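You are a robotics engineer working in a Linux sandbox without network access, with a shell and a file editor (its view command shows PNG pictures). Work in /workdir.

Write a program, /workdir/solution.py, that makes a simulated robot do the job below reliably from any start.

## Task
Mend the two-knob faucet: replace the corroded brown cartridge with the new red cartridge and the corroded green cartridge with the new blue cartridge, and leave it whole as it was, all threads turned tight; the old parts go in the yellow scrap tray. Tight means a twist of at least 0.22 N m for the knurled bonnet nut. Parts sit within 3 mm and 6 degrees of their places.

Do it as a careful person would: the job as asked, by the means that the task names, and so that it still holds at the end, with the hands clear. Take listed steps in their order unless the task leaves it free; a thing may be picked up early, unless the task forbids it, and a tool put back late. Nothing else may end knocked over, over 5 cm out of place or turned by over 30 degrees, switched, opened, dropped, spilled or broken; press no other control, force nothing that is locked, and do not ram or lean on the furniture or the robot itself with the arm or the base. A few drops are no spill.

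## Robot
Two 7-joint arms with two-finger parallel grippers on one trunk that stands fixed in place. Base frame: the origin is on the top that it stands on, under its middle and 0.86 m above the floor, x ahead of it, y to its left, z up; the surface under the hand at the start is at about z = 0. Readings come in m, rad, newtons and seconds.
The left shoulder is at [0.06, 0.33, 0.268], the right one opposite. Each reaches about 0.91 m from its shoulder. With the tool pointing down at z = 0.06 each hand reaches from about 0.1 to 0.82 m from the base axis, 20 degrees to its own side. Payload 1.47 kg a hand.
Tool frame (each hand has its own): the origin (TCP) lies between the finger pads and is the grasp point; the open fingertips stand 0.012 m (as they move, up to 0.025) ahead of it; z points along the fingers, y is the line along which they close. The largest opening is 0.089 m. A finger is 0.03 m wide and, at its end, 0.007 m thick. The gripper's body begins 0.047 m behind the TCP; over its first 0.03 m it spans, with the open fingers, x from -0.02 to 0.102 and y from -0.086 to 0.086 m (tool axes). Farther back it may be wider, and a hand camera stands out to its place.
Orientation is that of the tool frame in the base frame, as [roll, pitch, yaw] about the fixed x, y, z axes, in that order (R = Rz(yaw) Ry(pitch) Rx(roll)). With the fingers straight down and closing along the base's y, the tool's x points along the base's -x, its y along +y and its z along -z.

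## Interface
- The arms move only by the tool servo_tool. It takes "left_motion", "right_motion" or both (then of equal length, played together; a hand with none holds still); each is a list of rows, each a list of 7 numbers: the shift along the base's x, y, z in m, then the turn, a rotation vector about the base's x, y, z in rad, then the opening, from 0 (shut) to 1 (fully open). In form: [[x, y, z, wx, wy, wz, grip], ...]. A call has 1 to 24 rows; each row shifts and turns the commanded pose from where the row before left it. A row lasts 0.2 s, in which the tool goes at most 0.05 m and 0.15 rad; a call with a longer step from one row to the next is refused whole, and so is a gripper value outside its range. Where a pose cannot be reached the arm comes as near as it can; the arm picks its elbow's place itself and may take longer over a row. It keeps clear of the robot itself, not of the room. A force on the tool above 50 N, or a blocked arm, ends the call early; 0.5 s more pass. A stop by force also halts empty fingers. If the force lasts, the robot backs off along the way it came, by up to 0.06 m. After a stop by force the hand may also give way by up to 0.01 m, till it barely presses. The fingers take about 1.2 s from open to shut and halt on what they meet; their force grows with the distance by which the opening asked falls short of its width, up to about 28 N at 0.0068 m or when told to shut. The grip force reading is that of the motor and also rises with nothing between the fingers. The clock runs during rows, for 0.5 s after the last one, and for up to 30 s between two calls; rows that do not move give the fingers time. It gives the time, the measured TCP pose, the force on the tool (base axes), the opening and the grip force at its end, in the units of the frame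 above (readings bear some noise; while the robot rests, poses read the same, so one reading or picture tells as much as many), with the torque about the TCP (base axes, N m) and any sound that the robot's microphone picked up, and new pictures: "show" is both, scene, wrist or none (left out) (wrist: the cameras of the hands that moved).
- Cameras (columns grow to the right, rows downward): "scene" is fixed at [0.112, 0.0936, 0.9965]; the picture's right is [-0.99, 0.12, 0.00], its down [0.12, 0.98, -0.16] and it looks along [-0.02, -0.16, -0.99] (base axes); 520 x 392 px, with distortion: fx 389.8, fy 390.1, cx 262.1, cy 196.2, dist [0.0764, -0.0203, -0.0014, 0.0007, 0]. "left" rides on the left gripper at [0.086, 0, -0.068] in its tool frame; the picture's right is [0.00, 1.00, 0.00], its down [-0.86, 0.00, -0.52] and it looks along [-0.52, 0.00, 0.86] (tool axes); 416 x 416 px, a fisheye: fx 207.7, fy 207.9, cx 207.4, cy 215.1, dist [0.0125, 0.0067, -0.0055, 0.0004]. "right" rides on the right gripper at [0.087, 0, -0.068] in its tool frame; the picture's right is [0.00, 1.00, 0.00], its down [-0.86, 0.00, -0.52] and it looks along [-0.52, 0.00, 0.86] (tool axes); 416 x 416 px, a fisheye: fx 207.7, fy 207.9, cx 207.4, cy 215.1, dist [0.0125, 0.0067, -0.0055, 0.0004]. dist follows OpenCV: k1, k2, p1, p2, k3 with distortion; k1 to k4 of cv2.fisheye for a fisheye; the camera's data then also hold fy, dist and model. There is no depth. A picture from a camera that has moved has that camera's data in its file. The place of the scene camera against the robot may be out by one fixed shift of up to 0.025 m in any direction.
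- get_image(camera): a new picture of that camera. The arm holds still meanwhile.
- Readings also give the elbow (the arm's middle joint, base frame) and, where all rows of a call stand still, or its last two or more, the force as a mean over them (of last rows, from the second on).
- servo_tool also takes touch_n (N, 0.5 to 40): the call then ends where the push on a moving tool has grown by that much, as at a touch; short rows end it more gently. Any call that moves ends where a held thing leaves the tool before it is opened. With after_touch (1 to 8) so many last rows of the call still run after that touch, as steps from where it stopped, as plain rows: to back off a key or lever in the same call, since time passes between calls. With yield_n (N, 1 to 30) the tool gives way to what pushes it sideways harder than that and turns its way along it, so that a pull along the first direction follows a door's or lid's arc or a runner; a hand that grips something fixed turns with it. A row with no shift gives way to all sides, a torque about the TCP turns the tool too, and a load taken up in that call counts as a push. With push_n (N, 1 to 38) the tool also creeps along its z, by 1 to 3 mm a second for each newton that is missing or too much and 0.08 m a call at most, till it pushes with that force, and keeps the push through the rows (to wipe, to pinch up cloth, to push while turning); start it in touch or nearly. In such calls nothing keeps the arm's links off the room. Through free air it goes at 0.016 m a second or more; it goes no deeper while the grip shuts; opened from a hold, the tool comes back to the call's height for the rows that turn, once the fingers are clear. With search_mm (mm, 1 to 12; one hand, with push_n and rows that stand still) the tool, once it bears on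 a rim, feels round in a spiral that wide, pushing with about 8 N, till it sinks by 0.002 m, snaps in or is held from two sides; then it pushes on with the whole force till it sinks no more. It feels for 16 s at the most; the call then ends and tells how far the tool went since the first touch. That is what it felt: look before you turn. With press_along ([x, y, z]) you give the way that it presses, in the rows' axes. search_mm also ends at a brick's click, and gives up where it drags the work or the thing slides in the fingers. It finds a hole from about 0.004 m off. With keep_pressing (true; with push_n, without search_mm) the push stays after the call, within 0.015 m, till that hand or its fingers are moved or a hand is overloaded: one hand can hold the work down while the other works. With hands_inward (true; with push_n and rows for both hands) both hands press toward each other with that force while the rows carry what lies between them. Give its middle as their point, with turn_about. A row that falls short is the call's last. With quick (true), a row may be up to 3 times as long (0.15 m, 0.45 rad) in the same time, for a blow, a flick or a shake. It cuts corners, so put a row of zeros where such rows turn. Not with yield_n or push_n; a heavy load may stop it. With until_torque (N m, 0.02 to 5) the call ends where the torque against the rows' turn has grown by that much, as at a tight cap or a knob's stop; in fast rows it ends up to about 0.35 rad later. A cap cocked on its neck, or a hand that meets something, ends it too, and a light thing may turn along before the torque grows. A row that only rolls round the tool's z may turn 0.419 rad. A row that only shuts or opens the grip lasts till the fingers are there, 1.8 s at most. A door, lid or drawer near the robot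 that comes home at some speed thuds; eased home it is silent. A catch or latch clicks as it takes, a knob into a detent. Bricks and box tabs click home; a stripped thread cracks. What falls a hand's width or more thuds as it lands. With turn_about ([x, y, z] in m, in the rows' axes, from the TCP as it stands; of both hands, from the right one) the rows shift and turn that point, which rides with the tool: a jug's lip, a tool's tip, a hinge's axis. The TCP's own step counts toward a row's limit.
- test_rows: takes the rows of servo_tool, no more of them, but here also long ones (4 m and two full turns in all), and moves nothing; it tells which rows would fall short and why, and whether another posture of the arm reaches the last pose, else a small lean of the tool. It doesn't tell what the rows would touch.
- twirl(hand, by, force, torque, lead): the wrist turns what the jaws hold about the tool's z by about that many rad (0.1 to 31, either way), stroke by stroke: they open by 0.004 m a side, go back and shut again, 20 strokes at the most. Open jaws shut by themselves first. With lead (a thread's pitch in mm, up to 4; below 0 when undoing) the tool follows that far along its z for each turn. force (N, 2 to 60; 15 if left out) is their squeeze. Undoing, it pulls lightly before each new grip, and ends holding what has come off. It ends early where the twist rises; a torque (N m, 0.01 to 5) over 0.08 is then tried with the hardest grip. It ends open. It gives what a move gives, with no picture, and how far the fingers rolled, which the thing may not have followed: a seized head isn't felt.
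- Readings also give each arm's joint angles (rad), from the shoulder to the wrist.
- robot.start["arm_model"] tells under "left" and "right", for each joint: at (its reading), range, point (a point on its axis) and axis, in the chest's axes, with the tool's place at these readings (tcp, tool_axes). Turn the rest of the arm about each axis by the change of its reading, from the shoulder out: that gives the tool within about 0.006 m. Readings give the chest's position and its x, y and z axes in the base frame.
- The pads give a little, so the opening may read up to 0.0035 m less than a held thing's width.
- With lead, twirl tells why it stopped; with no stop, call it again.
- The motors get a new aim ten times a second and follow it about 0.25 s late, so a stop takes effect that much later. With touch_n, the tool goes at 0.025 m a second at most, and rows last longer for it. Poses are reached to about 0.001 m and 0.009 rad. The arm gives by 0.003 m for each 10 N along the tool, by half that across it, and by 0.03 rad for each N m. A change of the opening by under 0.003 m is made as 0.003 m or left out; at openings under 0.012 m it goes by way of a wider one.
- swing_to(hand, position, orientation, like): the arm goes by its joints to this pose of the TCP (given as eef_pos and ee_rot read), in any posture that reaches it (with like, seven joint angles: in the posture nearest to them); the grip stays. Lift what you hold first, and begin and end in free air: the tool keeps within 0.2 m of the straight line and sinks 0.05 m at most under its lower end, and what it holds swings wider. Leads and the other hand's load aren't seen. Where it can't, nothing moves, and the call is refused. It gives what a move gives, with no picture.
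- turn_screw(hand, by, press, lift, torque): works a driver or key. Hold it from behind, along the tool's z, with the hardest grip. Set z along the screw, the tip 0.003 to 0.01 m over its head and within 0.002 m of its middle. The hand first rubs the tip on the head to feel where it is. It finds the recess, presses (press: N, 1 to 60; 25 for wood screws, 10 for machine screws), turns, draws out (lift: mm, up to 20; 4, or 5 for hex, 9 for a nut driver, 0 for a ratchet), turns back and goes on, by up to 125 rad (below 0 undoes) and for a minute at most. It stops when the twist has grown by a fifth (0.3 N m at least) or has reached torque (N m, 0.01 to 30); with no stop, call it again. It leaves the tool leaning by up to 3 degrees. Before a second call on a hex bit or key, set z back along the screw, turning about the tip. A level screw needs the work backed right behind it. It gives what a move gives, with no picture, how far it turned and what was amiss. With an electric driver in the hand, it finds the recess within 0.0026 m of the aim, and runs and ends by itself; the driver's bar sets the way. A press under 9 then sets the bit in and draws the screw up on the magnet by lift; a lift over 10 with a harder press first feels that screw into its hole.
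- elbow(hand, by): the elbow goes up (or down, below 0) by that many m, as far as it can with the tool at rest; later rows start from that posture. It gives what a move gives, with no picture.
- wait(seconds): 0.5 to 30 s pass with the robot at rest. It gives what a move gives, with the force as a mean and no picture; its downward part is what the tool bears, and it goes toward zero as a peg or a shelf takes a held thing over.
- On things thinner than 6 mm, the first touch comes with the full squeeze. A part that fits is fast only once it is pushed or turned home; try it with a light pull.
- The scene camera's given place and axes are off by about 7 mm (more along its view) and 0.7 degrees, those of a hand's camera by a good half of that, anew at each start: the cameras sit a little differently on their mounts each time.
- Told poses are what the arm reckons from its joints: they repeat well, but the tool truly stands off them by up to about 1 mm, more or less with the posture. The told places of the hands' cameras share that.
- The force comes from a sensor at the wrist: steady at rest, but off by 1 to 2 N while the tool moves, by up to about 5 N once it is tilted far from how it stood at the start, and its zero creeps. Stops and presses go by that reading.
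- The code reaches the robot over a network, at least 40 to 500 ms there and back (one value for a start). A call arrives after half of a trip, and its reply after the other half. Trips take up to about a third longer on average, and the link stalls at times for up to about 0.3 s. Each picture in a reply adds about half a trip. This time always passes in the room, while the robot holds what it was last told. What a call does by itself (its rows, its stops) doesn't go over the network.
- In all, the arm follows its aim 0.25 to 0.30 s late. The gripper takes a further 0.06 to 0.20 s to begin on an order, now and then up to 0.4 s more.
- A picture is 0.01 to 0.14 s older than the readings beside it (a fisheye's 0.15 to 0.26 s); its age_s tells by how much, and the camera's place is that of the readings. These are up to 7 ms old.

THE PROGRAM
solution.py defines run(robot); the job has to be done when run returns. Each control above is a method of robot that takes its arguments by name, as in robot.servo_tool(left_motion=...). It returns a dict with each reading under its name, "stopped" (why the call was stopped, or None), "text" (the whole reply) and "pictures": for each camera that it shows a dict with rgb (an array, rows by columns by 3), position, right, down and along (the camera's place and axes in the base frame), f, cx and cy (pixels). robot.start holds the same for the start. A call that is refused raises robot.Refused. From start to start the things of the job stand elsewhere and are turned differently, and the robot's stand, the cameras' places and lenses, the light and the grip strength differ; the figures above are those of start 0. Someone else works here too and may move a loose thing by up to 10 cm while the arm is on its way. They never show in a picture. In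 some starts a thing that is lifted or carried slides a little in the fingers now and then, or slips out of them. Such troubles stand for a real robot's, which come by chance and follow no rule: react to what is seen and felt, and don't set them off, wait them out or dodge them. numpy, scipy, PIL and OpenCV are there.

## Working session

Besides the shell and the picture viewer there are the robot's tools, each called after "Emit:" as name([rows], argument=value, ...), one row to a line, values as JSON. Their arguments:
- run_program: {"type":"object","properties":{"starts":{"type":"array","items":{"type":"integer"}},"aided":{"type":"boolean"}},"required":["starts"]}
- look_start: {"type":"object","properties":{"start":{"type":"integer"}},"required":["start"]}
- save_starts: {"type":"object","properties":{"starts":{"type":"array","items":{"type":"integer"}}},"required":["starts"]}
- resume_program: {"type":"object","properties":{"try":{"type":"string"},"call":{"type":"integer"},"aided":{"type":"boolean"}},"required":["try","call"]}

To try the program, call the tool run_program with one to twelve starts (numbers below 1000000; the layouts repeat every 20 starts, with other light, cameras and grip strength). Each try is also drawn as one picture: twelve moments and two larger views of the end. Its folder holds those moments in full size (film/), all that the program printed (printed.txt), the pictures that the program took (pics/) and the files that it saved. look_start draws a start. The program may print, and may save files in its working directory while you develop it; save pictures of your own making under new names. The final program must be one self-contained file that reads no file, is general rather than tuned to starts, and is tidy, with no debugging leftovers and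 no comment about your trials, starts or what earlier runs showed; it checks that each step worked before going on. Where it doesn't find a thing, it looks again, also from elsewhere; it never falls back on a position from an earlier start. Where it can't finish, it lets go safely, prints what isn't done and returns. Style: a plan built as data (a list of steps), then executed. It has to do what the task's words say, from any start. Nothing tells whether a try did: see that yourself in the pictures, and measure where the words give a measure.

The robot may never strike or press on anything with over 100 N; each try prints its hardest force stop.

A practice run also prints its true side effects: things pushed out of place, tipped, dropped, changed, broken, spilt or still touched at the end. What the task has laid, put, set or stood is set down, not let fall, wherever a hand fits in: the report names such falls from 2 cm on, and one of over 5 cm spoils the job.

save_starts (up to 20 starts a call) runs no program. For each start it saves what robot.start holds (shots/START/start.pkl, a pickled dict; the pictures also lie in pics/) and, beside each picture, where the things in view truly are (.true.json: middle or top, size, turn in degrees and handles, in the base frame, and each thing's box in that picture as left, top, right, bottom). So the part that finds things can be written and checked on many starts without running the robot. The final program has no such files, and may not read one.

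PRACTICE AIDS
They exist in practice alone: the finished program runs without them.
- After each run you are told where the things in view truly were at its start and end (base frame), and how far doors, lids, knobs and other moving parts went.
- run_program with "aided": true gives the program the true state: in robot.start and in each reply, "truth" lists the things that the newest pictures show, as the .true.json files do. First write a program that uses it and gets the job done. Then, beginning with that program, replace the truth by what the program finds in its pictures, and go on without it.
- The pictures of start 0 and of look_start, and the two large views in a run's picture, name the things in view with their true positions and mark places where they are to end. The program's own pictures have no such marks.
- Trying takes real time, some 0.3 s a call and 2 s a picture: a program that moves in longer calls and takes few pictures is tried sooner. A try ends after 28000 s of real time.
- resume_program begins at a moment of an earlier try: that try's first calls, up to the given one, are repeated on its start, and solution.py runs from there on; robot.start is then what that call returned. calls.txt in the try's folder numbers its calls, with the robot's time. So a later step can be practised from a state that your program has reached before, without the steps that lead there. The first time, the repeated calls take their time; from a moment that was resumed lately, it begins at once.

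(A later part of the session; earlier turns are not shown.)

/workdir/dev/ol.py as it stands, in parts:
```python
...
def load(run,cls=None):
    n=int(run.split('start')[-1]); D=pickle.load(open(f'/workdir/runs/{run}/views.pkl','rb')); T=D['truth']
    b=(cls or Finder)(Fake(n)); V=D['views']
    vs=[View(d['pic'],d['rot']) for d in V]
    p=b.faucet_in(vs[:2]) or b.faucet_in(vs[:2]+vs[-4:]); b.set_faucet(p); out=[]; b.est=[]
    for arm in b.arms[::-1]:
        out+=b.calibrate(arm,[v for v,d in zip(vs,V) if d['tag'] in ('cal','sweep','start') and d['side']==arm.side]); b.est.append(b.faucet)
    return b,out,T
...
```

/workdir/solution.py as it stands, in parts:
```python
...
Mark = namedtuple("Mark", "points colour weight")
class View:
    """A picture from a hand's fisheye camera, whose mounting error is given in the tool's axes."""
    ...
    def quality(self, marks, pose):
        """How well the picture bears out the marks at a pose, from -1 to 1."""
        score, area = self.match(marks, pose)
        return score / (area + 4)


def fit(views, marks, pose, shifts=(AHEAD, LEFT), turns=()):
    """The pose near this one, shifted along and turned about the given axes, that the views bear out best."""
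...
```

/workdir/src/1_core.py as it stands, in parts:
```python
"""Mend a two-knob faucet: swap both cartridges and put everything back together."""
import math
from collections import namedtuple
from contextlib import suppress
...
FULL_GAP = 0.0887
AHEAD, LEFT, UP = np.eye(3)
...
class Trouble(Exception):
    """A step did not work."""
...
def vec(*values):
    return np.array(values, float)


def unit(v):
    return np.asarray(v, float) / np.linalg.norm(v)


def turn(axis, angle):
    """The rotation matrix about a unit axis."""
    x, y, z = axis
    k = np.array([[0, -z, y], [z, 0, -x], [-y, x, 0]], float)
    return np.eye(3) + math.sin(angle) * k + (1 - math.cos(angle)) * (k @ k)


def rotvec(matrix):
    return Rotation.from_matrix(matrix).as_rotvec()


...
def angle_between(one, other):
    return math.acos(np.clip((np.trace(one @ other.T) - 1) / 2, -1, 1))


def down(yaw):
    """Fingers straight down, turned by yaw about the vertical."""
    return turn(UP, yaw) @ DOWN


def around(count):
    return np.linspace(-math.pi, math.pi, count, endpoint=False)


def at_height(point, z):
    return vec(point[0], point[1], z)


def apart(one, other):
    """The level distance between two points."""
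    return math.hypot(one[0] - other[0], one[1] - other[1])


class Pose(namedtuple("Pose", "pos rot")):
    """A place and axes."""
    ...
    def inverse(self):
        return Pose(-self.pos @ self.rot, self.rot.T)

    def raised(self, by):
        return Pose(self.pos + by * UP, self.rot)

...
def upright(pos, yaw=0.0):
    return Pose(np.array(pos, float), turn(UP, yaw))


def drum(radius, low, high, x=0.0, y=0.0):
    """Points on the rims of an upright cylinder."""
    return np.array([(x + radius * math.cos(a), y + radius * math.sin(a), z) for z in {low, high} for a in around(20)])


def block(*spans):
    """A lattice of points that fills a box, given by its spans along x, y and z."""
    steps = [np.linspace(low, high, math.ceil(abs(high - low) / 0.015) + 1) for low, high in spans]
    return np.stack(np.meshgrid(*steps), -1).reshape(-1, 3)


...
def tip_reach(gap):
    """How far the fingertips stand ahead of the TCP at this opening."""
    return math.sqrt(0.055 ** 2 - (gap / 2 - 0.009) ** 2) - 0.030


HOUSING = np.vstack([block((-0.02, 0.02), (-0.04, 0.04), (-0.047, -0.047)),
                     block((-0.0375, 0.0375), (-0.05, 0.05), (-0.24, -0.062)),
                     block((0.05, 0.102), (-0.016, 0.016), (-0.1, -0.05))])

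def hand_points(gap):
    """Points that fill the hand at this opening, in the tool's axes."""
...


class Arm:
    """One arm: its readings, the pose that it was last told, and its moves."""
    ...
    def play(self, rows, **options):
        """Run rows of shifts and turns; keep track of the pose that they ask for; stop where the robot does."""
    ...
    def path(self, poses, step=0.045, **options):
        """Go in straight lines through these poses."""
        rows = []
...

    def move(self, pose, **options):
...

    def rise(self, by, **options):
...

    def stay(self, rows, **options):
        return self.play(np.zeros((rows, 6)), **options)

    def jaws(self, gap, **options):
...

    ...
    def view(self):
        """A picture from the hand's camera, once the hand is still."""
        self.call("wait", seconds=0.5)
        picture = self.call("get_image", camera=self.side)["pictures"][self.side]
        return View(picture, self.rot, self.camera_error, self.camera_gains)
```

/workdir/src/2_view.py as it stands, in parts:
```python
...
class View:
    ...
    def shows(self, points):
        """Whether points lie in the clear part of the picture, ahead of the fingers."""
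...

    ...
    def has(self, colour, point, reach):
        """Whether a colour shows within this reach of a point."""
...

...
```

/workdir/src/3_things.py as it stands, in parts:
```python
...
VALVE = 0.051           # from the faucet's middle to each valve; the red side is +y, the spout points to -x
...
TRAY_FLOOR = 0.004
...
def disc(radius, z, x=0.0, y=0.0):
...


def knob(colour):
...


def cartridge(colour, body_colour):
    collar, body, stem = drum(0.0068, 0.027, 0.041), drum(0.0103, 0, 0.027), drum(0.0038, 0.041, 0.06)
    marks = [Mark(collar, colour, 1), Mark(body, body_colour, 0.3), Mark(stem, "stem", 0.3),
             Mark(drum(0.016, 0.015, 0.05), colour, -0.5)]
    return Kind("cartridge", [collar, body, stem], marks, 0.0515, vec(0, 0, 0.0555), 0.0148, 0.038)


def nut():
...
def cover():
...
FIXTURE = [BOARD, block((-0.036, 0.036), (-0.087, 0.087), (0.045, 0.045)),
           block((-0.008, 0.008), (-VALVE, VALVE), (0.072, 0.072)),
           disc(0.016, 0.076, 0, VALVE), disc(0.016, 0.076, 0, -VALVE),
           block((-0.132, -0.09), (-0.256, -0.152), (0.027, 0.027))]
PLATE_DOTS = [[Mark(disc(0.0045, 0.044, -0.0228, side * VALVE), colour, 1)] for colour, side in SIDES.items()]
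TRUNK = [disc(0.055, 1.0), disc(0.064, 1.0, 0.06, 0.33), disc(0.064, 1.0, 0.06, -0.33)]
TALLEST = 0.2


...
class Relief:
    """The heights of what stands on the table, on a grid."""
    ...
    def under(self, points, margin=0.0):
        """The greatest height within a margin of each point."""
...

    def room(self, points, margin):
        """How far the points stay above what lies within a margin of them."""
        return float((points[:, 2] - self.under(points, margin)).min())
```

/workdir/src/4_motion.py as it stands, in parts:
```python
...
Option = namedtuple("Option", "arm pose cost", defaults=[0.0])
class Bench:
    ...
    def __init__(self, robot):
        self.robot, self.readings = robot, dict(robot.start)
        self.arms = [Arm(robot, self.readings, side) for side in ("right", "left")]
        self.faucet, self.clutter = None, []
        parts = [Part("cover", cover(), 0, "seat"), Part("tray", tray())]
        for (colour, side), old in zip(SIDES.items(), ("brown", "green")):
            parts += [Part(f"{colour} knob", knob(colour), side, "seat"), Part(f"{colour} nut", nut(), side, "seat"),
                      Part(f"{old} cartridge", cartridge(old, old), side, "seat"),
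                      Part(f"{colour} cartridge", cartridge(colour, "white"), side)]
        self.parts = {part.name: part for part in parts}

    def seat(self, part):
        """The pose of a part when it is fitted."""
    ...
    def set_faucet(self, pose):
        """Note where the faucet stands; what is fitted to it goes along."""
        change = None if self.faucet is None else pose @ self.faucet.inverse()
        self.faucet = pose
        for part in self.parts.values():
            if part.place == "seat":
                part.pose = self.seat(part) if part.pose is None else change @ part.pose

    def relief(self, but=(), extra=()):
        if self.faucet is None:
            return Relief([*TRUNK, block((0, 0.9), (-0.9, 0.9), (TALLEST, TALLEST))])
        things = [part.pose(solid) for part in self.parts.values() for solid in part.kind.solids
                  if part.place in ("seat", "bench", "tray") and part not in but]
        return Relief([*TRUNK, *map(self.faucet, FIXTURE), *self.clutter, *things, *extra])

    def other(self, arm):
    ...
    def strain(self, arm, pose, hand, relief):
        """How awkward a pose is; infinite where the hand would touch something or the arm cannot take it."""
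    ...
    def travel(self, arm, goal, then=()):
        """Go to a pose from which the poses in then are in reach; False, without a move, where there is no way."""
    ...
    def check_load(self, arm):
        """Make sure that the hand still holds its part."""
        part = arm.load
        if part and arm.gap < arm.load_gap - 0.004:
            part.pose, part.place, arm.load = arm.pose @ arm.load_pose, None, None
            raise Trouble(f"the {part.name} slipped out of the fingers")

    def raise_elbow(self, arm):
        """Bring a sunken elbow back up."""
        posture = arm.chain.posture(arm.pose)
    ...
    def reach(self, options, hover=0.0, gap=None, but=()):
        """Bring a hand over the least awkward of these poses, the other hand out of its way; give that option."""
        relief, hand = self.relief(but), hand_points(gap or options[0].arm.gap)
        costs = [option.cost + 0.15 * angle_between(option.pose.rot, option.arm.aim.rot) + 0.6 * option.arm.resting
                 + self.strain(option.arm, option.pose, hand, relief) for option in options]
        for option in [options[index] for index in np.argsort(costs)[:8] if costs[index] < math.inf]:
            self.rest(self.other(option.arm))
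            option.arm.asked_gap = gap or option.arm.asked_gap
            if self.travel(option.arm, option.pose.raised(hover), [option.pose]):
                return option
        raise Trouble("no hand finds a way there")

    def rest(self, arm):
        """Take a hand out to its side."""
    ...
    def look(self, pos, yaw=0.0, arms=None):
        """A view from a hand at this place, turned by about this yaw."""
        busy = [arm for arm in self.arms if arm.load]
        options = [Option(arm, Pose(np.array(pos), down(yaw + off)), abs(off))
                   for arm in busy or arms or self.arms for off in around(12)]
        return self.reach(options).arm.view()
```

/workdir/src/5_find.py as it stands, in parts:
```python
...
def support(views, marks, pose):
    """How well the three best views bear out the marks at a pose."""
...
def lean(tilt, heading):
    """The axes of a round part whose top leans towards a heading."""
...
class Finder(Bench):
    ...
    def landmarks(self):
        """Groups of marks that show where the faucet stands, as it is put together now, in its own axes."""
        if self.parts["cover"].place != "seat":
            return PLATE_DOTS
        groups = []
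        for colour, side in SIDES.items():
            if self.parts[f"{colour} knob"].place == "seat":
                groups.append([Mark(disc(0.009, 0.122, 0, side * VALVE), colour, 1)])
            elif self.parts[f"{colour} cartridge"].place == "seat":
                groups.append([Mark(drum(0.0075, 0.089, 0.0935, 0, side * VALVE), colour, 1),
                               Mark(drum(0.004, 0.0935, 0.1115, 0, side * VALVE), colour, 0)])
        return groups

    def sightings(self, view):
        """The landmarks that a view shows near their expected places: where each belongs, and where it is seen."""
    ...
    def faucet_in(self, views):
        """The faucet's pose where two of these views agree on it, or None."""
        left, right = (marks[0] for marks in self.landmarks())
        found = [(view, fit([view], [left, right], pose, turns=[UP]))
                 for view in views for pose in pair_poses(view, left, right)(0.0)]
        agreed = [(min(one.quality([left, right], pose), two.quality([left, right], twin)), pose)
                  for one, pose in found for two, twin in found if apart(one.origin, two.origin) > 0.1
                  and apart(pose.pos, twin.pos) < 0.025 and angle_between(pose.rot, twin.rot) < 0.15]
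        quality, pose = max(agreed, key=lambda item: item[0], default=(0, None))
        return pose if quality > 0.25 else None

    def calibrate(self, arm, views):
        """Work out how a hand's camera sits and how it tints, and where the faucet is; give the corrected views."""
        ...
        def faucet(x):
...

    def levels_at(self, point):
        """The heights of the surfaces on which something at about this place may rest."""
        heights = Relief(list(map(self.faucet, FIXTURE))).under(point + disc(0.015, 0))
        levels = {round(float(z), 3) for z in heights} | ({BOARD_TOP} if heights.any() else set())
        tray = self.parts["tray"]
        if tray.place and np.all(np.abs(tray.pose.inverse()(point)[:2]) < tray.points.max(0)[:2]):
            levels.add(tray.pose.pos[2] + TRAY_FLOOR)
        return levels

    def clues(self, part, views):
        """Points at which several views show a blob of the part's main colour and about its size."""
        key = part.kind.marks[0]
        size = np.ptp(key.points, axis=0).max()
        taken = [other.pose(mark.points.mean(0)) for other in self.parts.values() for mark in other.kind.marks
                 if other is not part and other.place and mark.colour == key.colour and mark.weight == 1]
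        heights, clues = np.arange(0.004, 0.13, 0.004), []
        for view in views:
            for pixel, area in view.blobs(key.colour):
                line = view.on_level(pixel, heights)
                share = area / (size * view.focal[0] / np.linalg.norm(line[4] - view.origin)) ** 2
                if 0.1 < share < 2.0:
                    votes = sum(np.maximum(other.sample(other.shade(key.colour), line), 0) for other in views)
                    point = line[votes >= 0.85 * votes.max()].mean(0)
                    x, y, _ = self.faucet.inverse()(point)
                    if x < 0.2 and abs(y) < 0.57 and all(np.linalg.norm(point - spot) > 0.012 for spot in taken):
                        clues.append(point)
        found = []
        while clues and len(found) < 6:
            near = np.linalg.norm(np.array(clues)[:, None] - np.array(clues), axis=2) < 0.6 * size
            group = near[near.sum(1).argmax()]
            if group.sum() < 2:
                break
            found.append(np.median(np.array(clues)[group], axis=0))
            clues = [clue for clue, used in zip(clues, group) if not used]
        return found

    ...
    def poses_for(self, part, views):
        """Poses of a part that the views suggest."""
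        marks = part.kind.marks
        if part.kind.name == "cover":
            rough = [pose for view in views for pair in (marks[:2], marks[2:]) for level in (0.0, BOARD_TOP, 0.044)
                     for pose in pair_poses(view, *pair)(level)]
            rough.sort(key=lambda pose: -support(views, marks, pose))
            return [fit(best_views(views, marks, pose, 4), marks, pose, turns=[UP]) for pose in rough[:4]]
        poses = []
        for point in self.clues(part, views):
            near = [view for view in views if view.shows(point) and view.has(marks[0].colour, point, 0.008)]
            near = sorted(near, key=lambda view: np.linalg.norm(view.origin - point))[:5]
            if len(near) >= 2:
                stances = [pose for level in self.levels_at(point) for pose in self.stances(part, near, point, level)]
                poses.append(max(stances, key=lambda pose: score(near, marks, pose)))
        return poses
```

```bash
cd /workdir; python3 - <<'E'
p='src/1_core.py'; s=open(p).read()
s=s.replace("""                     block((-0.0375, 0.0375), (-0.05, 0.05), (-0.24, -0.062)),
""","""                     block((-0.0375, 0.0375), (-0.05, 0.05), (-0.18, -0.062)),
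                     block((-0.055, 0.055), (-0.055, 0.055), (-0.31, -0.18), pitch=0.03),
""")
s=s.replace("def block(*spans):","def block(*spans, pitch=0.015):").replace("abs(high - low) / 0.015)","abs(high - low) / pitch)")
s=s.replace('''def around(count):''','''def levelled(rot):
    """The fingers-down axes nearest to these."""
    return down(math.atan2(-rot[0, 1], rot[1, 1]))


def around(count):''')
s=s.replace('''    def stay(self, rows''','''    def trim(self):
        """Make up for what the tool stands off the pose that it was told."""
        aim = self.aim
        for _ in range(2):
            off = np.concatenate([aim.pos - self.pos, rotvec(aim.rot @ self.rot.T)])
            if np.linalg.norm(off[:3]) > 0.0005 or np.linalg.norm(off[3:]) > 0.008:
                self.play([0.8 * off])
        self.aim = aim

    def roll(self, angle, rise=0.0, **options):
        """Turn about the vertical with the fingers pointing down."""
        count = max(1, math.ceil(abs(angle) / 0.4))
        return self.play([vec(0, 0, rise, 0, 0, angle) / count] * count, **options)

    def wind_back(self, way):
        """Roll the wrist to where a stroke in this direction has the most room."""
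        self.roll(-2.7 * way - self.sign * self.joints[6])

    def stay(self, rows''')
s=s.replace('''        return View(picture, self.rot, self.camera_error, self.camera_gains)''','''        return View(picture, self.rot, self.camera_error, self.camera_gains)''')
open(p,'w').write(s)

p='src/3_things.py'; s=open(p).read()
s=s.replace('Mark(body, body_colour, 0.3), Mark(stem, "stem", 0.3)','Mark(body, body_colour, 0.15), Mark(stem, "stem", 0.4)')
s=s.replace("block((-0.008, 0.008), (-VALVE, VALVE), (0.072, 0.072)),","block((-0.006, 0.006), (-VALVE, VALVE), (0.06, 0.06)), disc(0.008, 0.072),")
s=s.replace('''TRUNK = [''','''
# Room that is left to the neighbouring things: low and tall ones behind the board, the wall's shelf, those at each end.
KEEP_OUT = [block((0.1, 0.5), (-0.9, 0.9), (0.045, 0.045)), block((0.145, 0.5), (-0.9, 0.9), (0.19, 0.19)),
            block((0.225, 0.5), (-0.9, 0.9), (1, 1)), block((-0.14, 0.5), (0.29, 0.9), (0.09, 0.09)),
            block((-0.14, 0.5), (-0.9, -0.445), (0.19, 0.19))]
UNSEEN = [block((0, 0.9), (-0.9, 0.9), (0.2, 0.2)), block((0.49, 0.9), (-0.9, 0.9), (1, 1))]
TRUNK = [''').replace("TALLEST = 0.2\n","")
s=s.replace('''    def room(self, points, margin):''','''    def hides(self, point, eye):
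        """Whether something stands in the line of sight."""
        line = point + np.outer(np.arange(0.012, 0.2, 0.004), unit(eye - point))
        return bool(np.any(line[:, 2] < self.under(line)))

    def room(self, points, margin):''')
open(p,'w').write(s)

p='src/4_motion.py'; s=open(p).read()
s=s.replace('''    def relief(self, but=(), extra=()):
        if self.faucet is None:
            return Relief([*TRUNK, block((0, 0.9), (-0.9, 0.9), (TALLEST, TALLEST))])
        things = [part.pose(solid) for part in self.parts.values() for solid in part.kind.solids
                  if part.place in ("seat", "bench", "tray") and part not in but]
        return Relief([*TRUNK, *map(self.faucet, FIXTURE), *self.clutter, *things, *extra])
''','''    def solids(self, but=()):
        """The shapes of the faucet and of the parts whose places are known."""
        return [*map(self.faucet, FIXTURE), *(part.pose(solid) for part in self.parts.values() for solid in part.kind.solids
                                              if part.place in ("seat", "bench", "tray") and part not in but)]

    def relief(self, but=()):
        return Relief(TRUNK + (self.keep_out + self.solids(but) if self.faucet else UNSEEN))
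''')
s=s.replace("self.faucet, self.clutter = None, []","self.faucet, self.keep_out = None, []")
s=s.replace('''        change = None if self.faucet is None else pose @ self.faucet.inverse()
        self.faucet = pose
        for part in self.parts.values():
            if part.place == "seat":
                part.pose = self.seat(part) if part.pose is None else change @ part.pose
''','''        self.faucet, self.keep_out = pose, self.keep_out or list(map(pose, KEEP_OUT))
        for part in self.parts.values():
            if part.place == "seat":
                part.pose = self.seat(part)
''')
s=s.replace('''            option.arm.asked_gap = gap or option.arm.asked_gap
''','''            if gap and not option.arm.load:
                option.arm.asked_gap = gap
''')
s=s.replace('''        if part and arm.gap < arm.load_gap - 0.004:
            part.pose, part.place, arm.load = arm.pose @ arm.load_pose, None, None
            raise Trouble(f"the {part.name} slipped out of the fingers")
''','''        if part and arm.gap < arm.load_gap - 0.004:
            part.pose, part.place, arm.load = arm.pose @ arm.load_pose, None, None
            if apart(part.pose.pos, self.seat(part).pos) < 0.006:
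                part.pose, part.place = self.seat(part), "seat"
            raise Trouble(f"the {part.name} slipped out of the fingers")
''')
s=s.replace('''        """A view from a hand at this place, turned by about this yaw."""
        busy = [arm for arm in self.arms if arm.load]
        options = [Option(arm, Pose(np.array(pos), down(yaw + off)), abs(off))
                   for arm in busy or arms or self.arms for off in around(12)]
''','''        """A view from a hand at about this place, turned by about this yaw."""
        busy = [arm for arm in self.arms if arm.load]
        shifts = ((0, 0, 0), (0, 0, 0.06), (0.08, 0, 0.06), (-0.08, 0, 0.12))
        options = [Option(arm, Pose(pos + shift, down(yaw + off)), abs(off) + 12 * np.linalg.norm(shift))
                   for arm in busy or arms or self.arms for shift in shifts for off in around(8)]
''')
s=s.replace('''        costs = [option.cost + 0.15 * angle_between(option.pose.rot, option.arm.aim.rot) + 0.6 * option.arm.resting
                 + self.strain(option.arm, option.pose, hand, relief) for option in options]
        for option in [options[index] for index in np.argsort(costs)[:8] if costs[index] < math.inf]:
            self.rest(self.other(option.arm))
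''','''        queue = [(option.cost + 0.15 * angle_between(option.pose.rot, option.arm.aim.rot) + 0.6 * option.arm.resting,
                  index, False) for index, option in enumerate(options)]
        heapq.heapify(queue)
        while queue and queue[0][0] < math.inf:
            cost, index, weighed = heapq.heappop(queue)
            option = options[index]
            if not weighed:
                heapq.heappush(queue, (cost + self.strain(option.arm, option.pose, hand, relief), index, True))
                continue
            self.rest(self.other(option.arm))
''')
open(p,'w').write(s)
p='src/1_core.py'; s=open(p).read()
s=s.replace("import math\n","import heapq\nimport math\n")
open(p,'w').write(s)

p='src/5_find.py'; s=open(p).read()
s=s.replace("drum(0.0075, 0.089, 0.0935, 0, side * VALVE)","drum(0.0068, 0.089, 0.0925, 0, side * VALVE)").replace("drum(0.004, 0.0935, 0.1115,","drum(0.0038, 0.0925, 0.1115,")
s=s.replace('''        left, right = (marks[0] for marks in self.landmarks())
''','''        if len(self.landmarks()) < 2:
            return None
        left, right = (marks[0] for marks in self.landmarks())
''')
s=s.replace('''    def levels_at(self''','''    def sight_faucet(self):
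        """Measure anew where the faucet stands, as the board may have shifted."""
        for height in (0.19, 0.24, 0.3, 0.19):
            views = [self.look(self.faucet((0.02, side * 0.06, height))) for side in (1, -1)]
            seen = [sighting for view in views for sighting in self.sightings(view)]
            if len(seen) >= 2:
                belongs, found = (np.array(points) for points in zip(*seen))
                found = self.faucet.inverse()(found)
                spread = belongs[:, 1] - belongs[:, 1].mean()
                change = upright((0, 0, 0), -(spread @ found[:, 0]) / (spread @ spread + 1e-4))
                return self.set_faucet(self.faucet @ upright(at_height((found - change(belongs)).mean(0), 0)) @ change)
            self.set_faucet(self.faucet_in(views) or self.faucet)
        raise Trouble("the faucet is not seen")

    def levels_at(self''')
s=s.replace('''                 if other is not part and other.place and mark.colour == key.colour and mark.weight == 1]
''','''                 if other is not part and other.place and mark.colour == key.colour and mark.weight == 1]
        blocking = Relief(self.solids(but=[part, self.parts["tray"]]))
''')
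s=s.replace('''                    if x < 0.2 and abs(y) < 0.57 and all(np.linalg.norm(point - spot) > 0.012 for spot in taken):
''','''                    if (x < 0.2 and abs(y) < 0.57 and not blocking.hides(point, view.origin)
                            and all(np.linalg.norm(point - spot) > 0.012 for spot in taken)):
''')
s=s.replace('''        poses = []
        for point in self.clues(part, views):
            near = [view for view in views if view.shows(point) and view.has(marks[0].colour, point, 0.008)]
''','''        poses, blocking = [], Relief(self.solids(but=[part, self.parts["tray"]]))
        for point in self.clues(part, views):
            near = [view for view in views if view.shows(point) and view.has(marks[0].colour, point, 0.008)
                    and not blocking.hides(point, view.origin)]
''')
s+='''
    def ranked(self, part, views):
        """The poses of a part that the views bear out, best first."""
        rated = [(support(views, part.kind.marks, pose), pose) for pose in self.poses_for(part, views)]
        return [pose for rating, pose in sorted(rated, key=lambda item: -item[0]) if rating > 0.2]

    def views_from(self, places, arms=None):
        """Views from those of these places and yaws that a hand can reach."""
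        views = []
        for pos, yaw in places:
            with suppress(Trouble):
                views.append(self.look(pos, yaw, arms))
        return views

    def sweep(self, side, yaw=0.0):
        """Places and yaws from which one half of the bench is seen."""
        return [(self.faucet((x, side * y, 0.27)), side * yaw)
                for x, y in ((0.09, 0.32), (-0.06, 0.32), (-0.06, 0.11), (0.09, 0.11))]

    def guesses(self, part):
        """Where a part may be: where it was last, then wherever sweeps over the bench suggest."""
        if part.pose:
            yield part.pose
        for yaw in (0.0, 1.6):
            yield from self.ranked(part, self.views_from(self.sweep(1, yaw) + self.sweep(-1, yaw)[::-1]))[:3]

    def locate(self, part):
        """Look for a loose part, and measure its pose from close by."""
        part.place = None
        for guess in self.guesses(part):
            for _ in range(3):
                middle = guess(part.kind.marks[0].points.mean(0))
                over = vec(max(middle[0], 0.19), middle[1], 0.17 + 0.07 * (part.kind.name in ("cover", "tray")))
                poses = self.ranked(part, self.views_from([(over, yaw) for yaw in (-1.6, 0, 1.6)]))
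                if not poses:
                    break
                guess, moved = poses[0], apart(poses[0].pos, guess.pos)
                if moved < 0.04:
                    part.pose, part.place = guess, "bench"
                    return
        raise Trouble(f"the {part.name} is not found")

    def confirm(self, arm, part):
        """Check in a fresh view that a part is where it is thought to be, and refine its pose."""
        view, marks = arm.view(), part.kind.marks
        turns = [UP] if part.kind.name in ("cover", "tray") or part.pose.tilt > 0.3 else []
        pose = fit([view], marks, part.pose, turns=turns)
        if view.quality(marks, pose) < 0.15 or apart(pose.pos, part.pose.pos) > 0.012:
            return False
        part.pose = pose
        return True

    def find_faucet(self):
        """Find the faucet, from the first pictures or else from more views; give each hand's views."""
        views = {arm: [View(self.robot.start["pictures"][arm.side], arm.rot)] for arm in self.arms}
        for arm in self.arms:
            arm.move(Pose(vec(min(arm.pos[0], 0.3), arm.pos[1], max(arm.pos[2], 0.3)), arm.rot))
        right = self.arms[0]
        for x, y in ((0.33, -0.06), (0.33, 0.1), (0.26, -0.2), (0.26, 0), (0.26, 0.2), (0.38, 0), (0.33, -0.3), (0.33, 0.3)):
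            pose = self.faucet_in(sum(views.values(), []))
            if pose:
                self.set_faucet(pose)
                return views
            views[right] += self.views_from([(vec(x, y, 0.33), 0.0)], [right])
        raise Trouble("the faucet is not found")

    def survey(self):
        """Find the faucet, get to know both cameras, and find the tray and the new cartridges."""
        own, views = self.find_faucet(), []
        for arm in self.arms[::-1]:
            near = [(self.faucet((0, -arm.sign * y * VALVE, z)), -arm.sign * quarters * math.pi / 2)
                    for y, z, quarters in ((0, 0.3, 1), (-1, 0.19, 1), (0, 0.3, -1), (1, 0.19, -1), (1, 0.19, 0),
                                           (-1, 0.19, 0), (0, 0.3, 0))]
            views += self.calibrate(arm, own[arm] + self.views_from(self.sweep(arm.sign) + near, [arm]))
        for part in self.parts.values():
            if part.place is None:
                part.pose = next(iter(self.ranked(part, views)), None)
                self.locate(part)
'''
open(p,'w').write(s)
E
cat > src/6_handle.py <<'E'


# ---------------------------------------------------------------- taking up and putting down

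HOVER = 0.045

# Grips on the body of a lying cartridge: the hand's slant towards the stem, its roll, and a cost.
# Those that cost nothing can stand it up at once; the others can only lay it down somewhere handier.
SIDE_GRIPS = ([(slant, math.pi, 0) for slant in (0.45, 0.55, 0.62)] + [(slant, 0, 0) for slant in (0.95, 1.03, 1.1)]
              + [(slant, roll, 3) for slant in (-0.55, -0.3, 0, 0.25) for roll in (0, math.pi)])


def side_grip(slant, roll):
    """The tool's pose in the axes of a lying cartridge, with the fingertips just clear of the surface."""
    rot = turn(LEFT, slant - math.pi / 2) @ down(roll)
    tips = vec(0.0078 - 0.015 * abs(math.sin(slant)), 0, 0.005 + 0.015 * math.cos(slant))
    return Pose(tips - 0.025 * rot[:, 2], rot)


def top_grip(part, yaw):
    return Pose(part.kind.grip, down(yaw))


class Handler(Finder):
    """Takes parts up and puts them down."""

    def grips(self, part, arms):
        """The ways to take a part as it stands or lies."""
        if part.pose.tilt > 0.3:
            grips = [(side_grip(slant, roll), cost) for slant, roll, cost in SIDE_GRIPS]
        elif part.kind.name == "cover":
            grips = [(top_grip(part, yaw), 0) for yaw in (0, math.pi)]
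        else:
            grips = [(top_grip(part, yaw), (part.kind.name == "knob") * abs(math.cos(yaw))) for yaw in around(24)]
        return [Option(arm, part.pose @ grip, cost) for arm in arms for grip, cost in grips]

    def lower_around(self, arm, part, pose):
        """Lower the open fingers to a pose round a part."""
        arm.move(Pose(at_height(pose.pos, min(arm.aim.pos[2], pose.pos[2] + HOVER)), pose.rot))
        arm.trim()
        if arm.move(pose, touch_n=5)["stopped"]:
            if arm.pos[2] > pose.pos[2] + 0.004:
                raise Trouble(f"the fingers met something on their way round the {part.name}")
            arm.rise(0.0015)
        else:
            arm.trim()

    def shut_on(self, arm, part, width=None):
        """Shut the jaws, and check that the part is between them."""
        arm.jaws(0)
        if abs(arm.gap - (width or part.kind.width)) > 0.0065:
            if arm.gap < 0.005 or part.place != "seat":
                part.place = None
            raise Trouble(f"the jaws did not close on the {part.name}")

    def hold(self, arm, part):
        """Note that a part now rides with the hand, midway between the jaws."""
        pos, rot = arm.pose.inverse() @ part.pose
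        arm.load, arm.load_pose, arm.load_gap = part, Pose(pos * (1, 0, 1), rot), arm.gap
        part.place = "hand"

    def lift(self, arm, by, **options):
        arm.rise(by, **options)
        self.check_load(arm)

    def holder_of(self, part):
        return next((arm for arm in self.arms if arm.load is part), None)

    def pick(self, part):
        """Take a loose part up, wherever it has got to; give the hand that holds it."""
        for _ in range(4):
            if part.place == "hand":
                return self.holder_of(part)
            if part.place is None:
                self.locate(part)
            arm, pose, _ = self.reach(self.grips(part, self.arms), HOVER, part.kind.opening, but=[part])
            grip = part.pose.inverse() @ pose
            if not self.confirm(arm, part):
                part.place = None
                continue
            try:
                self.lower_around(arm, part, part.pose @ grip)
            except Trouble:
                part.place = None
                raise
            self.shut_on(arm, part, 0.0205 if part.pose.tilt > 0.3 else None)
            self.hold(arm, part)
            self.lift(arm, 0.02, step=0.01)
            return arm
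        raise Trouble(f"the {part.name} is not where it was seen")

    def spots(self, part):
        """Poses at which a part could stand free on the board or the table, with their costs, best first."""
        fitted = [self.faucet(solid + (0, 0, 0.044)) for solid in self.parts["cover"].kind.solids]
        relief = Relief(TRUNK + self.keep_out + self.solids(but=[part]) + fitted)
        clearance = cv2.distanceTransform((relief.grids[0] < 0.02).astype(np.uint8), cv2.DIST_L2, 5) * relief.CELL
        is_cover = part.kind.name == "cover"
        base = block((-0.036, 0.036), (-0.086, 0.086), (0, 0)) if is_cover else disc(part.points[:, 0].max() + 0.012, 0)
        grid = self.faucet(block((-0.2, 0.08), (-0.44, 0.28), (0, 0), pitch=0.01))
        spots = []
        for yaw in around(4) if is_cover else (0,):
            rot = self.faucet.rot @ turn(UP, yaw)
            ground = relief.under(grid[:, None] + base @ rot.T)
            cells = relief.cells(grid[:, None] + part.points @ rot.T)
            for pos, heights, room in zip(grid, ground, clearance[cells[..., 1], cells[..., 0]].min(1)):
                if np.ptp(heights) == 0 and room > 0.012:
                    cost = (40 * max(0, 0.06 - room) + 10 * max(0, 0.24 - pos[0]) + 0.5 * abs(yaw)
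                            + 3 * apart(pos, self.seat(part).pos))
                    spots.append((Pose(at_height(pos, heights[0]), rot), cost))
        chosen = []
        for pose, cost in sorted(spots, key=lambda spot: spot[1]):
            if len(chosen) < 12 and all(apart(pose.pos, other.pos) > 0.035 or pose.rot is not other.rot
                                        for other, _ in chosen):
                chosen.append((pose, cost))
        return chosen

    def lying_places(self, part, spots):
        """Poses in which a cartridge could lie at these spots so that it is easy to stand up, with their costs."""
        relief, hand = self.relief(), hand_points(part.kind.opening)
        for spot, cost in spots[:6]:
            for heading in around(8):
                pose = Pose(spot.pos, lean(math.pi / 2, heading)) @ upright((-0.0103, 0, -0.0135))
                if relief.room(pose(part.points) + 0.001 * UP, 0.01) > 0:
                    yield pose, 20 + cost + min(self.strain(arm, pose @ side_grip(slant, roll), hand, relief)
                                                for arm in self.arms for slant, roll, _ in SIDE_GRIPS[1:5:3])

    def carry(self, arm, places, hover, but=()):
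        """Bring the held part over the handiest of these poses; give the tool's pose for it."""
        options = [Option(arm, pose @ arm.load_pose.inverse(), cost) for pose, cost in places]
        return self.reach(options, hover, arm.load.kind.opening, but).pose

    def set_down(self, arm, pose, place):
        """Lower the held part till it stands, and let go of it."""
        part = arm.load
        arm.move(pose.raised(0.02))
        touched = arm.move(pose.raised(-0.008), touch_n=2.5)["stopped"]
        self.check_load(arm)
        if not touched or arm.pos[2] > pose.pos[2] + 0.014:
            if touched:
                self.keep_out.append(arm.pose(arm.load_pose(part.points)))
            raise Trouble(f"the {part.name} did not come down on the surface")
        part.pose = Pose(at_height(arm.pos, pose.pos[2]), pose.rot) @ arm.load_pose
        self.let_go(arm, place)

    def let_go(self, arm, place):
        """Open the jaws and rise clear of the part."""
        part, arm.load = arm.load, None
        part.place = place
        arm.jaws(part.kind.opening)
        arm.rise(HOVER, step=0.02)

    def park(self, part):
        """Stand a part that is in a hand, or that has got lost, at a free spot."""
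        if part.place is None:
            self.locate(part)
        if part.place != "hand":
            return
        arm, spots = self.holder_of(part), self.spots(part)
        if part.kind.name == "cover":
            places = spots
        else:
            places = [(spot @ upright((0, 0, 0), yaw), cost) for spot, cost in spots for yaw in around(12)]
        if arm.load_pose.rot[2, 2] > -0.95:
            places += self.lying_places(part, spots)
        self.set_down(arm, self.carry(arm, places, 0.025), "bench")
        if not self.confirm(arm, part):
            self.locate(part)

    def stand_up(self, part):
        """Get a cartridge to stand on its foot, where a hand can take it from above."""
        for _ in range(4):
            self.park(part)
            if part.pose.tilt < 0.3:
                return
            self.pick(part)
        raise Trouble(f"the {part.name} does not stay upright")

    def back_off(self):
        """After trouble, bring both hands up into free air; one that holds nothing loose opens first."""
        for arm in self.arms:
            with suppress(Trouble):
                self.check_load(arm)
            if not arm.load and arm.gap > 0.005:
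                arm.jaws(min(FULL_GAP, arm.gap + 0.012))
            if arm.load and apart(arm.pos, self.faucet.pos) < 0.07:
                arm.rise(0.03, step=0.004, yield_n=1.5)
            if arm.pos[2] < 0.16:
                arm.move(Pose(at_height(arm.pos, 0.16), arm.aim.rot), step=0.02)
E
cat > src/7_job.py <<'E'


# ---------------------------------------------------------------- the work on the faucet

STROKE = 5.2            # rad that the wrist turns a nut with one grip
LEAD = 0.00024          # m that a nut moves for each rad
TIGHT = 0.42            # N m at the wrist, well over the 0.22 that are asked


class Plumber(Handler):
    """The steps of the job; each can be begun again from whatever state a failed attempt has left."""

    def take_hold(self, part, hover=HOVER, arms=None):
        """Grip a part on its seat; give the hand."""
        arm, pose, _ = self.reach(self.grips(part, arms or self.arms), hover, part.kind.opening, but=self.fitted(part))
        self.lower_around(arm, part, pose)
        self.shut_on(arm, part)
        return arm

    def fitted(self, part):
        """A part, with those on its valve that lie between the fingers when it is gripped."""
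        return [part] + [other for other in self.parts.values()
                         if other.side == part.side and other.place == "seat" and other.kind.name == "cartridge"]

    def hold_board(self, arm):
        """Poise a hand over its own side of the faucet: over the knob, or else astride the bare stem."""
        on_knob = self.parts["red knob" if arm.sign > 0 else "blue knob"].place == "seat"
        rot = self.faucet.rot @ turn(AHEAD, -arm.sign * 0.45) @ down(-arm.sign * math.pi / 2)
        spot = self.faucet((0, arm.sign * VALVE, 0.122) if on_knob else (0, arm.sign * (VALVE + 0.004), 0.089))
        pose = Pose(spot - rot @ (0.015, 0, 0.025), rot)
        self.rest(self.other(arm))
        arm.asked_gap = 0.0 if on_knob else 0.022
        if not self.travel(arm, pose.raised(0.035), [pose]):
            raise Trouble("no hand finds a way to hold the faucet down")
        arm.move(pose.raised(0.006))

    def pull_knob(self, knob):
        """Pull a knob off while the other hand holds the faucet down."""
        self.sight_faucet()
        arm = self.arms[knob.side > 0]
        helper, grip = self.other(arm), top_grip(knob, -arm.sign * math.pi / 2)
        self.hold_board(helper)
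        arm.asked_gap = knob.kind.opening
        if not self.travel(arm, (knob.pose @ grip).raised(HOVER), [knob.pose @ grip]):
            raise Trouble(f"no hand finds a way to the {knob.name}")
        self.confirm(arm, knob)
        self.lower_around(arm, knob, knob.pose @ grip)
        if not helper.rise(-0.02, touch_n=3)["stopped"]:
            raise Trouble("the helping hand did not find the faucet")
        helper.stay(6, push_n=25, keep_pressing=True, press_along=[0, 0, -1])
        self.shut_on(arm, knob)
        self.hold(arm, knob)
        try:
            self.lift(arm, 0.034, step=0.0025)
        finally:
            helper.path([helper.pose.raised(0.04), Pose(helper.pos + (0, helper.sign * 0.15, 0.1), helper.aim.rot)])
        if arm.force[2] < -6:
            arm.load, knob.place = None, "seat"
            raise Trouble(f"the {knob.name} did not come off")

    def lift_cover(self, cover):
        arm = self.take_hold(cover)
        self.hold(arm, cover)
        self.lift(arm, 0.08, step=0.012)

    def unscrew(self, nut):
        """Undo a nut stroke by stroke, till a light tug shows that it is free, and lift it over the stem."""
        self.sight_faucet()
        arm = self.take_hold(nut)
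        for stroke in range(8):
            self.regrip(arm, nut, 1, min(stroke * STROKE * LEAD, 0.005))
            arm.roll(STROKE, 1.4 * STROKE * LEAD)
            arm.rise(0.003)
            if arm.force[2] > -2.5:
                nut.pose = upright(at_height(arm.pos, arm.pos[2] - nut.kind.grip[2]))
                self.hold(arm, nut)
                return self.lift(arm, 0.05, step=0.012)
        raise Trouble(f"the {nut.name} does not come off")

    def regrip(self, arm, nut, way, height):
        """Open, wind the wrist back for a stroke in this direction, and grip the nut at a height above its seat."""
        pos = self.seat(nut)(nut.kind.grip) + (height - 0.0015) * UP
        arm.jaws(nut.kind.opening)
        arm.move(Pose(pos, levelled(arm.aim.rot)))
        arm.wind_back(way)
        arm.trim()
        self.shut_on(arm, nut)

    def pull_cartridge(self, cartridge):
        self.sight_faucet()
        arm = self.take_hold(cartridge)
        self.hold(arm, cartridge)
        self.lift(arm, 0.036, step=0.004, yield_n=1.5)

    def take_off(self, part):
        """Take a part off the faucet and stand it aside."""
        if part.place == "seat":
            {"knob": self.pull_knob, "cover": self.lift_cover, "nut": self.unscrew,
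             "cartridge": self.pull_cartridge}[part.kind.name](part)
        self.park(part)

    def in_tray(self, part):
        tray = self.parts["tray"]
        return np.all(np.abs(tray.pose.inverse()(part.pose(part.points))[:, :2]) < tray.points.max(0)[:2])

    def scrap(self, old):
        """Draw an old cartridge out and stand it in the tray."""
        tray = self.parts["tray"]
        if old.place == "seat":
            self.pull_cartridge(old)
        elif old.place != "hand":
            self.stand_up(old)
        arm = self.pick(old)
        for _ in range(3):
            if tray.place is None:
                self.locate(tray)
            others = [part.pose.pos for part in self.parts.values() if part.place == "tray"]
            spots = [tray.pose((x, y, TRAY_FLOOR)) for x in (-0.012, 0.012) for y in (-0.027, 0.027)]
            places = [(upright(spot, yaw), 0) for spot in spots for yaw in around(12)
                      if all(apart(spot, other) > 0.035 for other in others)]
            pose = self.carry(arm, places, 0.08, but=[tray])
            within = tray.pose.inverse() @ pose
            if self.confirm(arm, tray):
                return self.set_down(arm, tray.pose @ within, "tray")
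            tray.place = None
        raise Trouble("the tray is not where it was seen")

    def bring(self, part, yaws, hover):
        """Fetch a loose part and hold it over its seat; give the hand and its pose once the part is down."""
        if part.place != "hand":
            self.sight_faucet()
        arm = self.pick(part)
        places = [(self.seat(part) @ upright((0, 0, 0), yaw), cost) for yaw, cost in yaws]
        return arm, self.carry(arm, places, hover, but=self.fitted(part))

    def feel_in(self, arm, pose, within, push):
        """Lower the held part, feeling for the way in, till it is within this much of its seat."""
        arm.trim()
        arm.move(pose.raised(-0.004), touch_n=2.5)
        for searches in range(4):
            self.check_load(arm)
            if arm.pos[2] < pose.pos[2] + within:
                return
            if searches < 3:
                arm.stay(3, push_n=push, search_mm=3)
        raise Trouble(f"the {arm.load.name} does not go onto its seat")

    def leave_seated(self, arm):
        arm.load.pose = self.seat(arm.load)
        self.let_go(arm, "seat")

    def press(self, part, force):
        """Press on a seated part's top with shut fingers; give how far it then stands proud, and what was heard."""
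        top = self.seat(part)((0, 0, part.points[:, 2].max() + tip_reach(0)))
        options = [Option(arm, Pose(top, down(yaw))) for arm in self.arms for yaw in around(12)]
        arm, pose, _ = self.reach(options, 0.03, 0.0, but=[part])
        arm.trim()
        arm.move(pose.raised(-0.006), touch_n=3)
        heard = arm.stay(8, push_n=force)["text"]
        arm.move(pose.raised(0.008))
        arm.move(pose.raised(-0.006), touch_n=3)
        proud = arm.pos[2] - pose.pos[2]
        arm.move(pose.raised(0.03))
        return proud, heard

    def insert(self, new):
        """Put a new cartridge into its valve and press it home."""
        if new.place != "seat":
            self.stand_up(new)
            arm, pose = self.bring(new, [(yaw, 0) for yaw in around(12)], 0.04)
            self.feel_in(arm, pose, 0.008, 22)
            self.leave_seated(arm)
        if abs(self.press(new, 25)[0]) > 0.002:
            self.take_off(new)
            raise Trouble(f"the {new.name} does not sit home")

    def screw_on(self, nut):
        """Set a nut on its thread, run it down and turn it tight."""
        if nut.place == "seat":
            self.sight_faucet()
            arm = self.take_hold(nut)
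        else:
            arm, pose = self.bring(nut, [(yaw, 0) for yaw in around(12)], 0.062)
            arm.wind_back(-1)
            pose = Pose(self.seat(nut).pos - arm.aim.rot @ arm.load_pose.pos, arm.aim.rot)
            arm.move(Pose(at_height(pose.pos, arm.aim.pos[2]), pose.rot))
            self.feel_in(arm, pose, 0.0055, 8)
            arm.load, nut.place, nut.pose = None, "seat", self.seat(nut)
        for stroke in range(7):
            if stroke or arm.sign * arm.joints[6] < 2.5:
                self.regrip(arm, nut, -1, max(0.004 - stroke * STROKE * LEAD, 0))
            if "torque" in (arm.roll(-STROKE, until_torque=0.15, push_n=3)["stopped"] or ""):
                break
        twist = self.tighten(arm, nut)
        arm.jaws(nut.kind.opening)
        arm.rise(0.06, step=0.02)
        if twist < 0.3:
            self.take_off(nut)
            raise Trouble(f"the {nut.name} does not get tight")

    def tighten(self, arm, nut):
        """Turn a run-down nut in small steps; give the greatest twist that it took."""
        self.regrip(arm, nut, -1, -0.001)
        twist = 0.0
        for _ in range(25):
            arm.roll(-0.05)
            twist = max(twist, arm.torque[2])
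            if twist >= TIGHT:
                break
        return twist

    def fit_cover(self, cover):
        """Lower the cover over the stems, and centre it in its play."""
        if cover.place == "seat":
            self.take_off(cover)
        arm, pose = self.bring(cover, [(0, 0)], 0.082)
        self.feel_in(arm, pose, 0.003, 8)
        arm.move(Pose(at_height(pose.pos, arm.pos[2] + 0.0005), pose.rot), touch_n=4)
        self.leave_seated(arm)

    def fit_knob(self, knob):
        """Set a knob on its stem and press it till it snaps on."""
        if knob.place != "seat":
            arm, pose = self.bring(knob, [(yaw, abs(yaw)) for yaw in around(24)], 0.036)
            self.feel_in(arm, pose, 0.009, 8)
            self.leave_seated(arm)
        proud, heard = self.press(knob, 38)
        if abs(proud) > 0.002 or not ("snap" in heard or self.is_fast(knob)):
            self.take_off(knob)
            raise Trouble(f"the {knob.name} does not snap on")

    def is_fast(self, knob):
        """Try a seated knob with a light pull."""
        arm = self.take_hold(knob)
        before = arm.force[2]
        arm.rise(0.002)
        pull = before - arm.force[2]
        arm.rise(-0.002)
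        arm.jaws(knob.kind.opening)
        arm.rise(HOVER, step=0.02)
        return pull > 2

    def inspect(self):
        """Look at the finished faucet and at the tray, and take the hands away."""
        self.sight_faucet()
        for arm in self.arms:
            self.rest(arm)


PLAN = [
    ("survey",),
    ("stand_up", "red cartridge"), ("stand_up", "blue cartridge"),
    ("take_off", "blue knob"), ("take_off", "red knob"), ("take_off", "cover"),
    ("take_off", "red nut"), ("scrap", "brown cartridge"), ("insert", "red cartridge"), ("screw_on", "red nut"),
    ("take_off", "blue nut"), ("scrap", "green cartridge"), ("insert", "blue cartridge"), ("screw_on", "blue nut"),
    ("fit_cover", "cover"), ("fit_knob", "red knob"), ("fit_knob", "blue knob"),
    ("inspect",),
]
ATTEMPTS = 5


def attempt(plumber, action, *names):
    """Do one step, backing off and beginning it again after trouble; tell whether it got done."""
    for _ in range(ATTEMPTS):
        try:
            getattr(plumber, action)(*(plumber.parts[name] for name in names))
            return True
        except (Trouble, plumber.robot.Refused) as trouble:
            print(f"{action} {' '.join(names)}: {trouble}")
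            with suppress(Trouble, plumber.robot.Refused):
                plumber.back_off()
    return False


def run(robot):
    plumber = Plumber(robot)
    for done, step in enumerate(PLAN):
        if not attempt(plumber, *step):
            for arm in plumber.arms:
                if arm.load:
                    attempt(plumber, "park", arm.load.name)
            print("Not done:", "; ".join(" ".join(step) for step in PLAN[done:]))
            return
    print("The faucet is mended.")
E
python3 - <<'E'
p='/workdir/src/4_motion.py'; s=open(p).read()
s=s.replace("hand_points(gap or options[0].arm.gap)","hand_points(options[0].arm.gap if gap is None else gap)")
s=s.replace("if gap and not option.arm.load:","if gap is not None and not option.arm.load:")
open(p,'w').write(s)
E
cat > dev/layer.py <<'E'


# ================================================================ practice layer
import pickle, time, traceback, functools, os, sys
np.set_printoptions(precision=4, suppress=True, linewidth=250, legacy='1.25')
LOG = open('log.txt', 'a', buffering=1)
def log(*a): print(*a, file=LOG)
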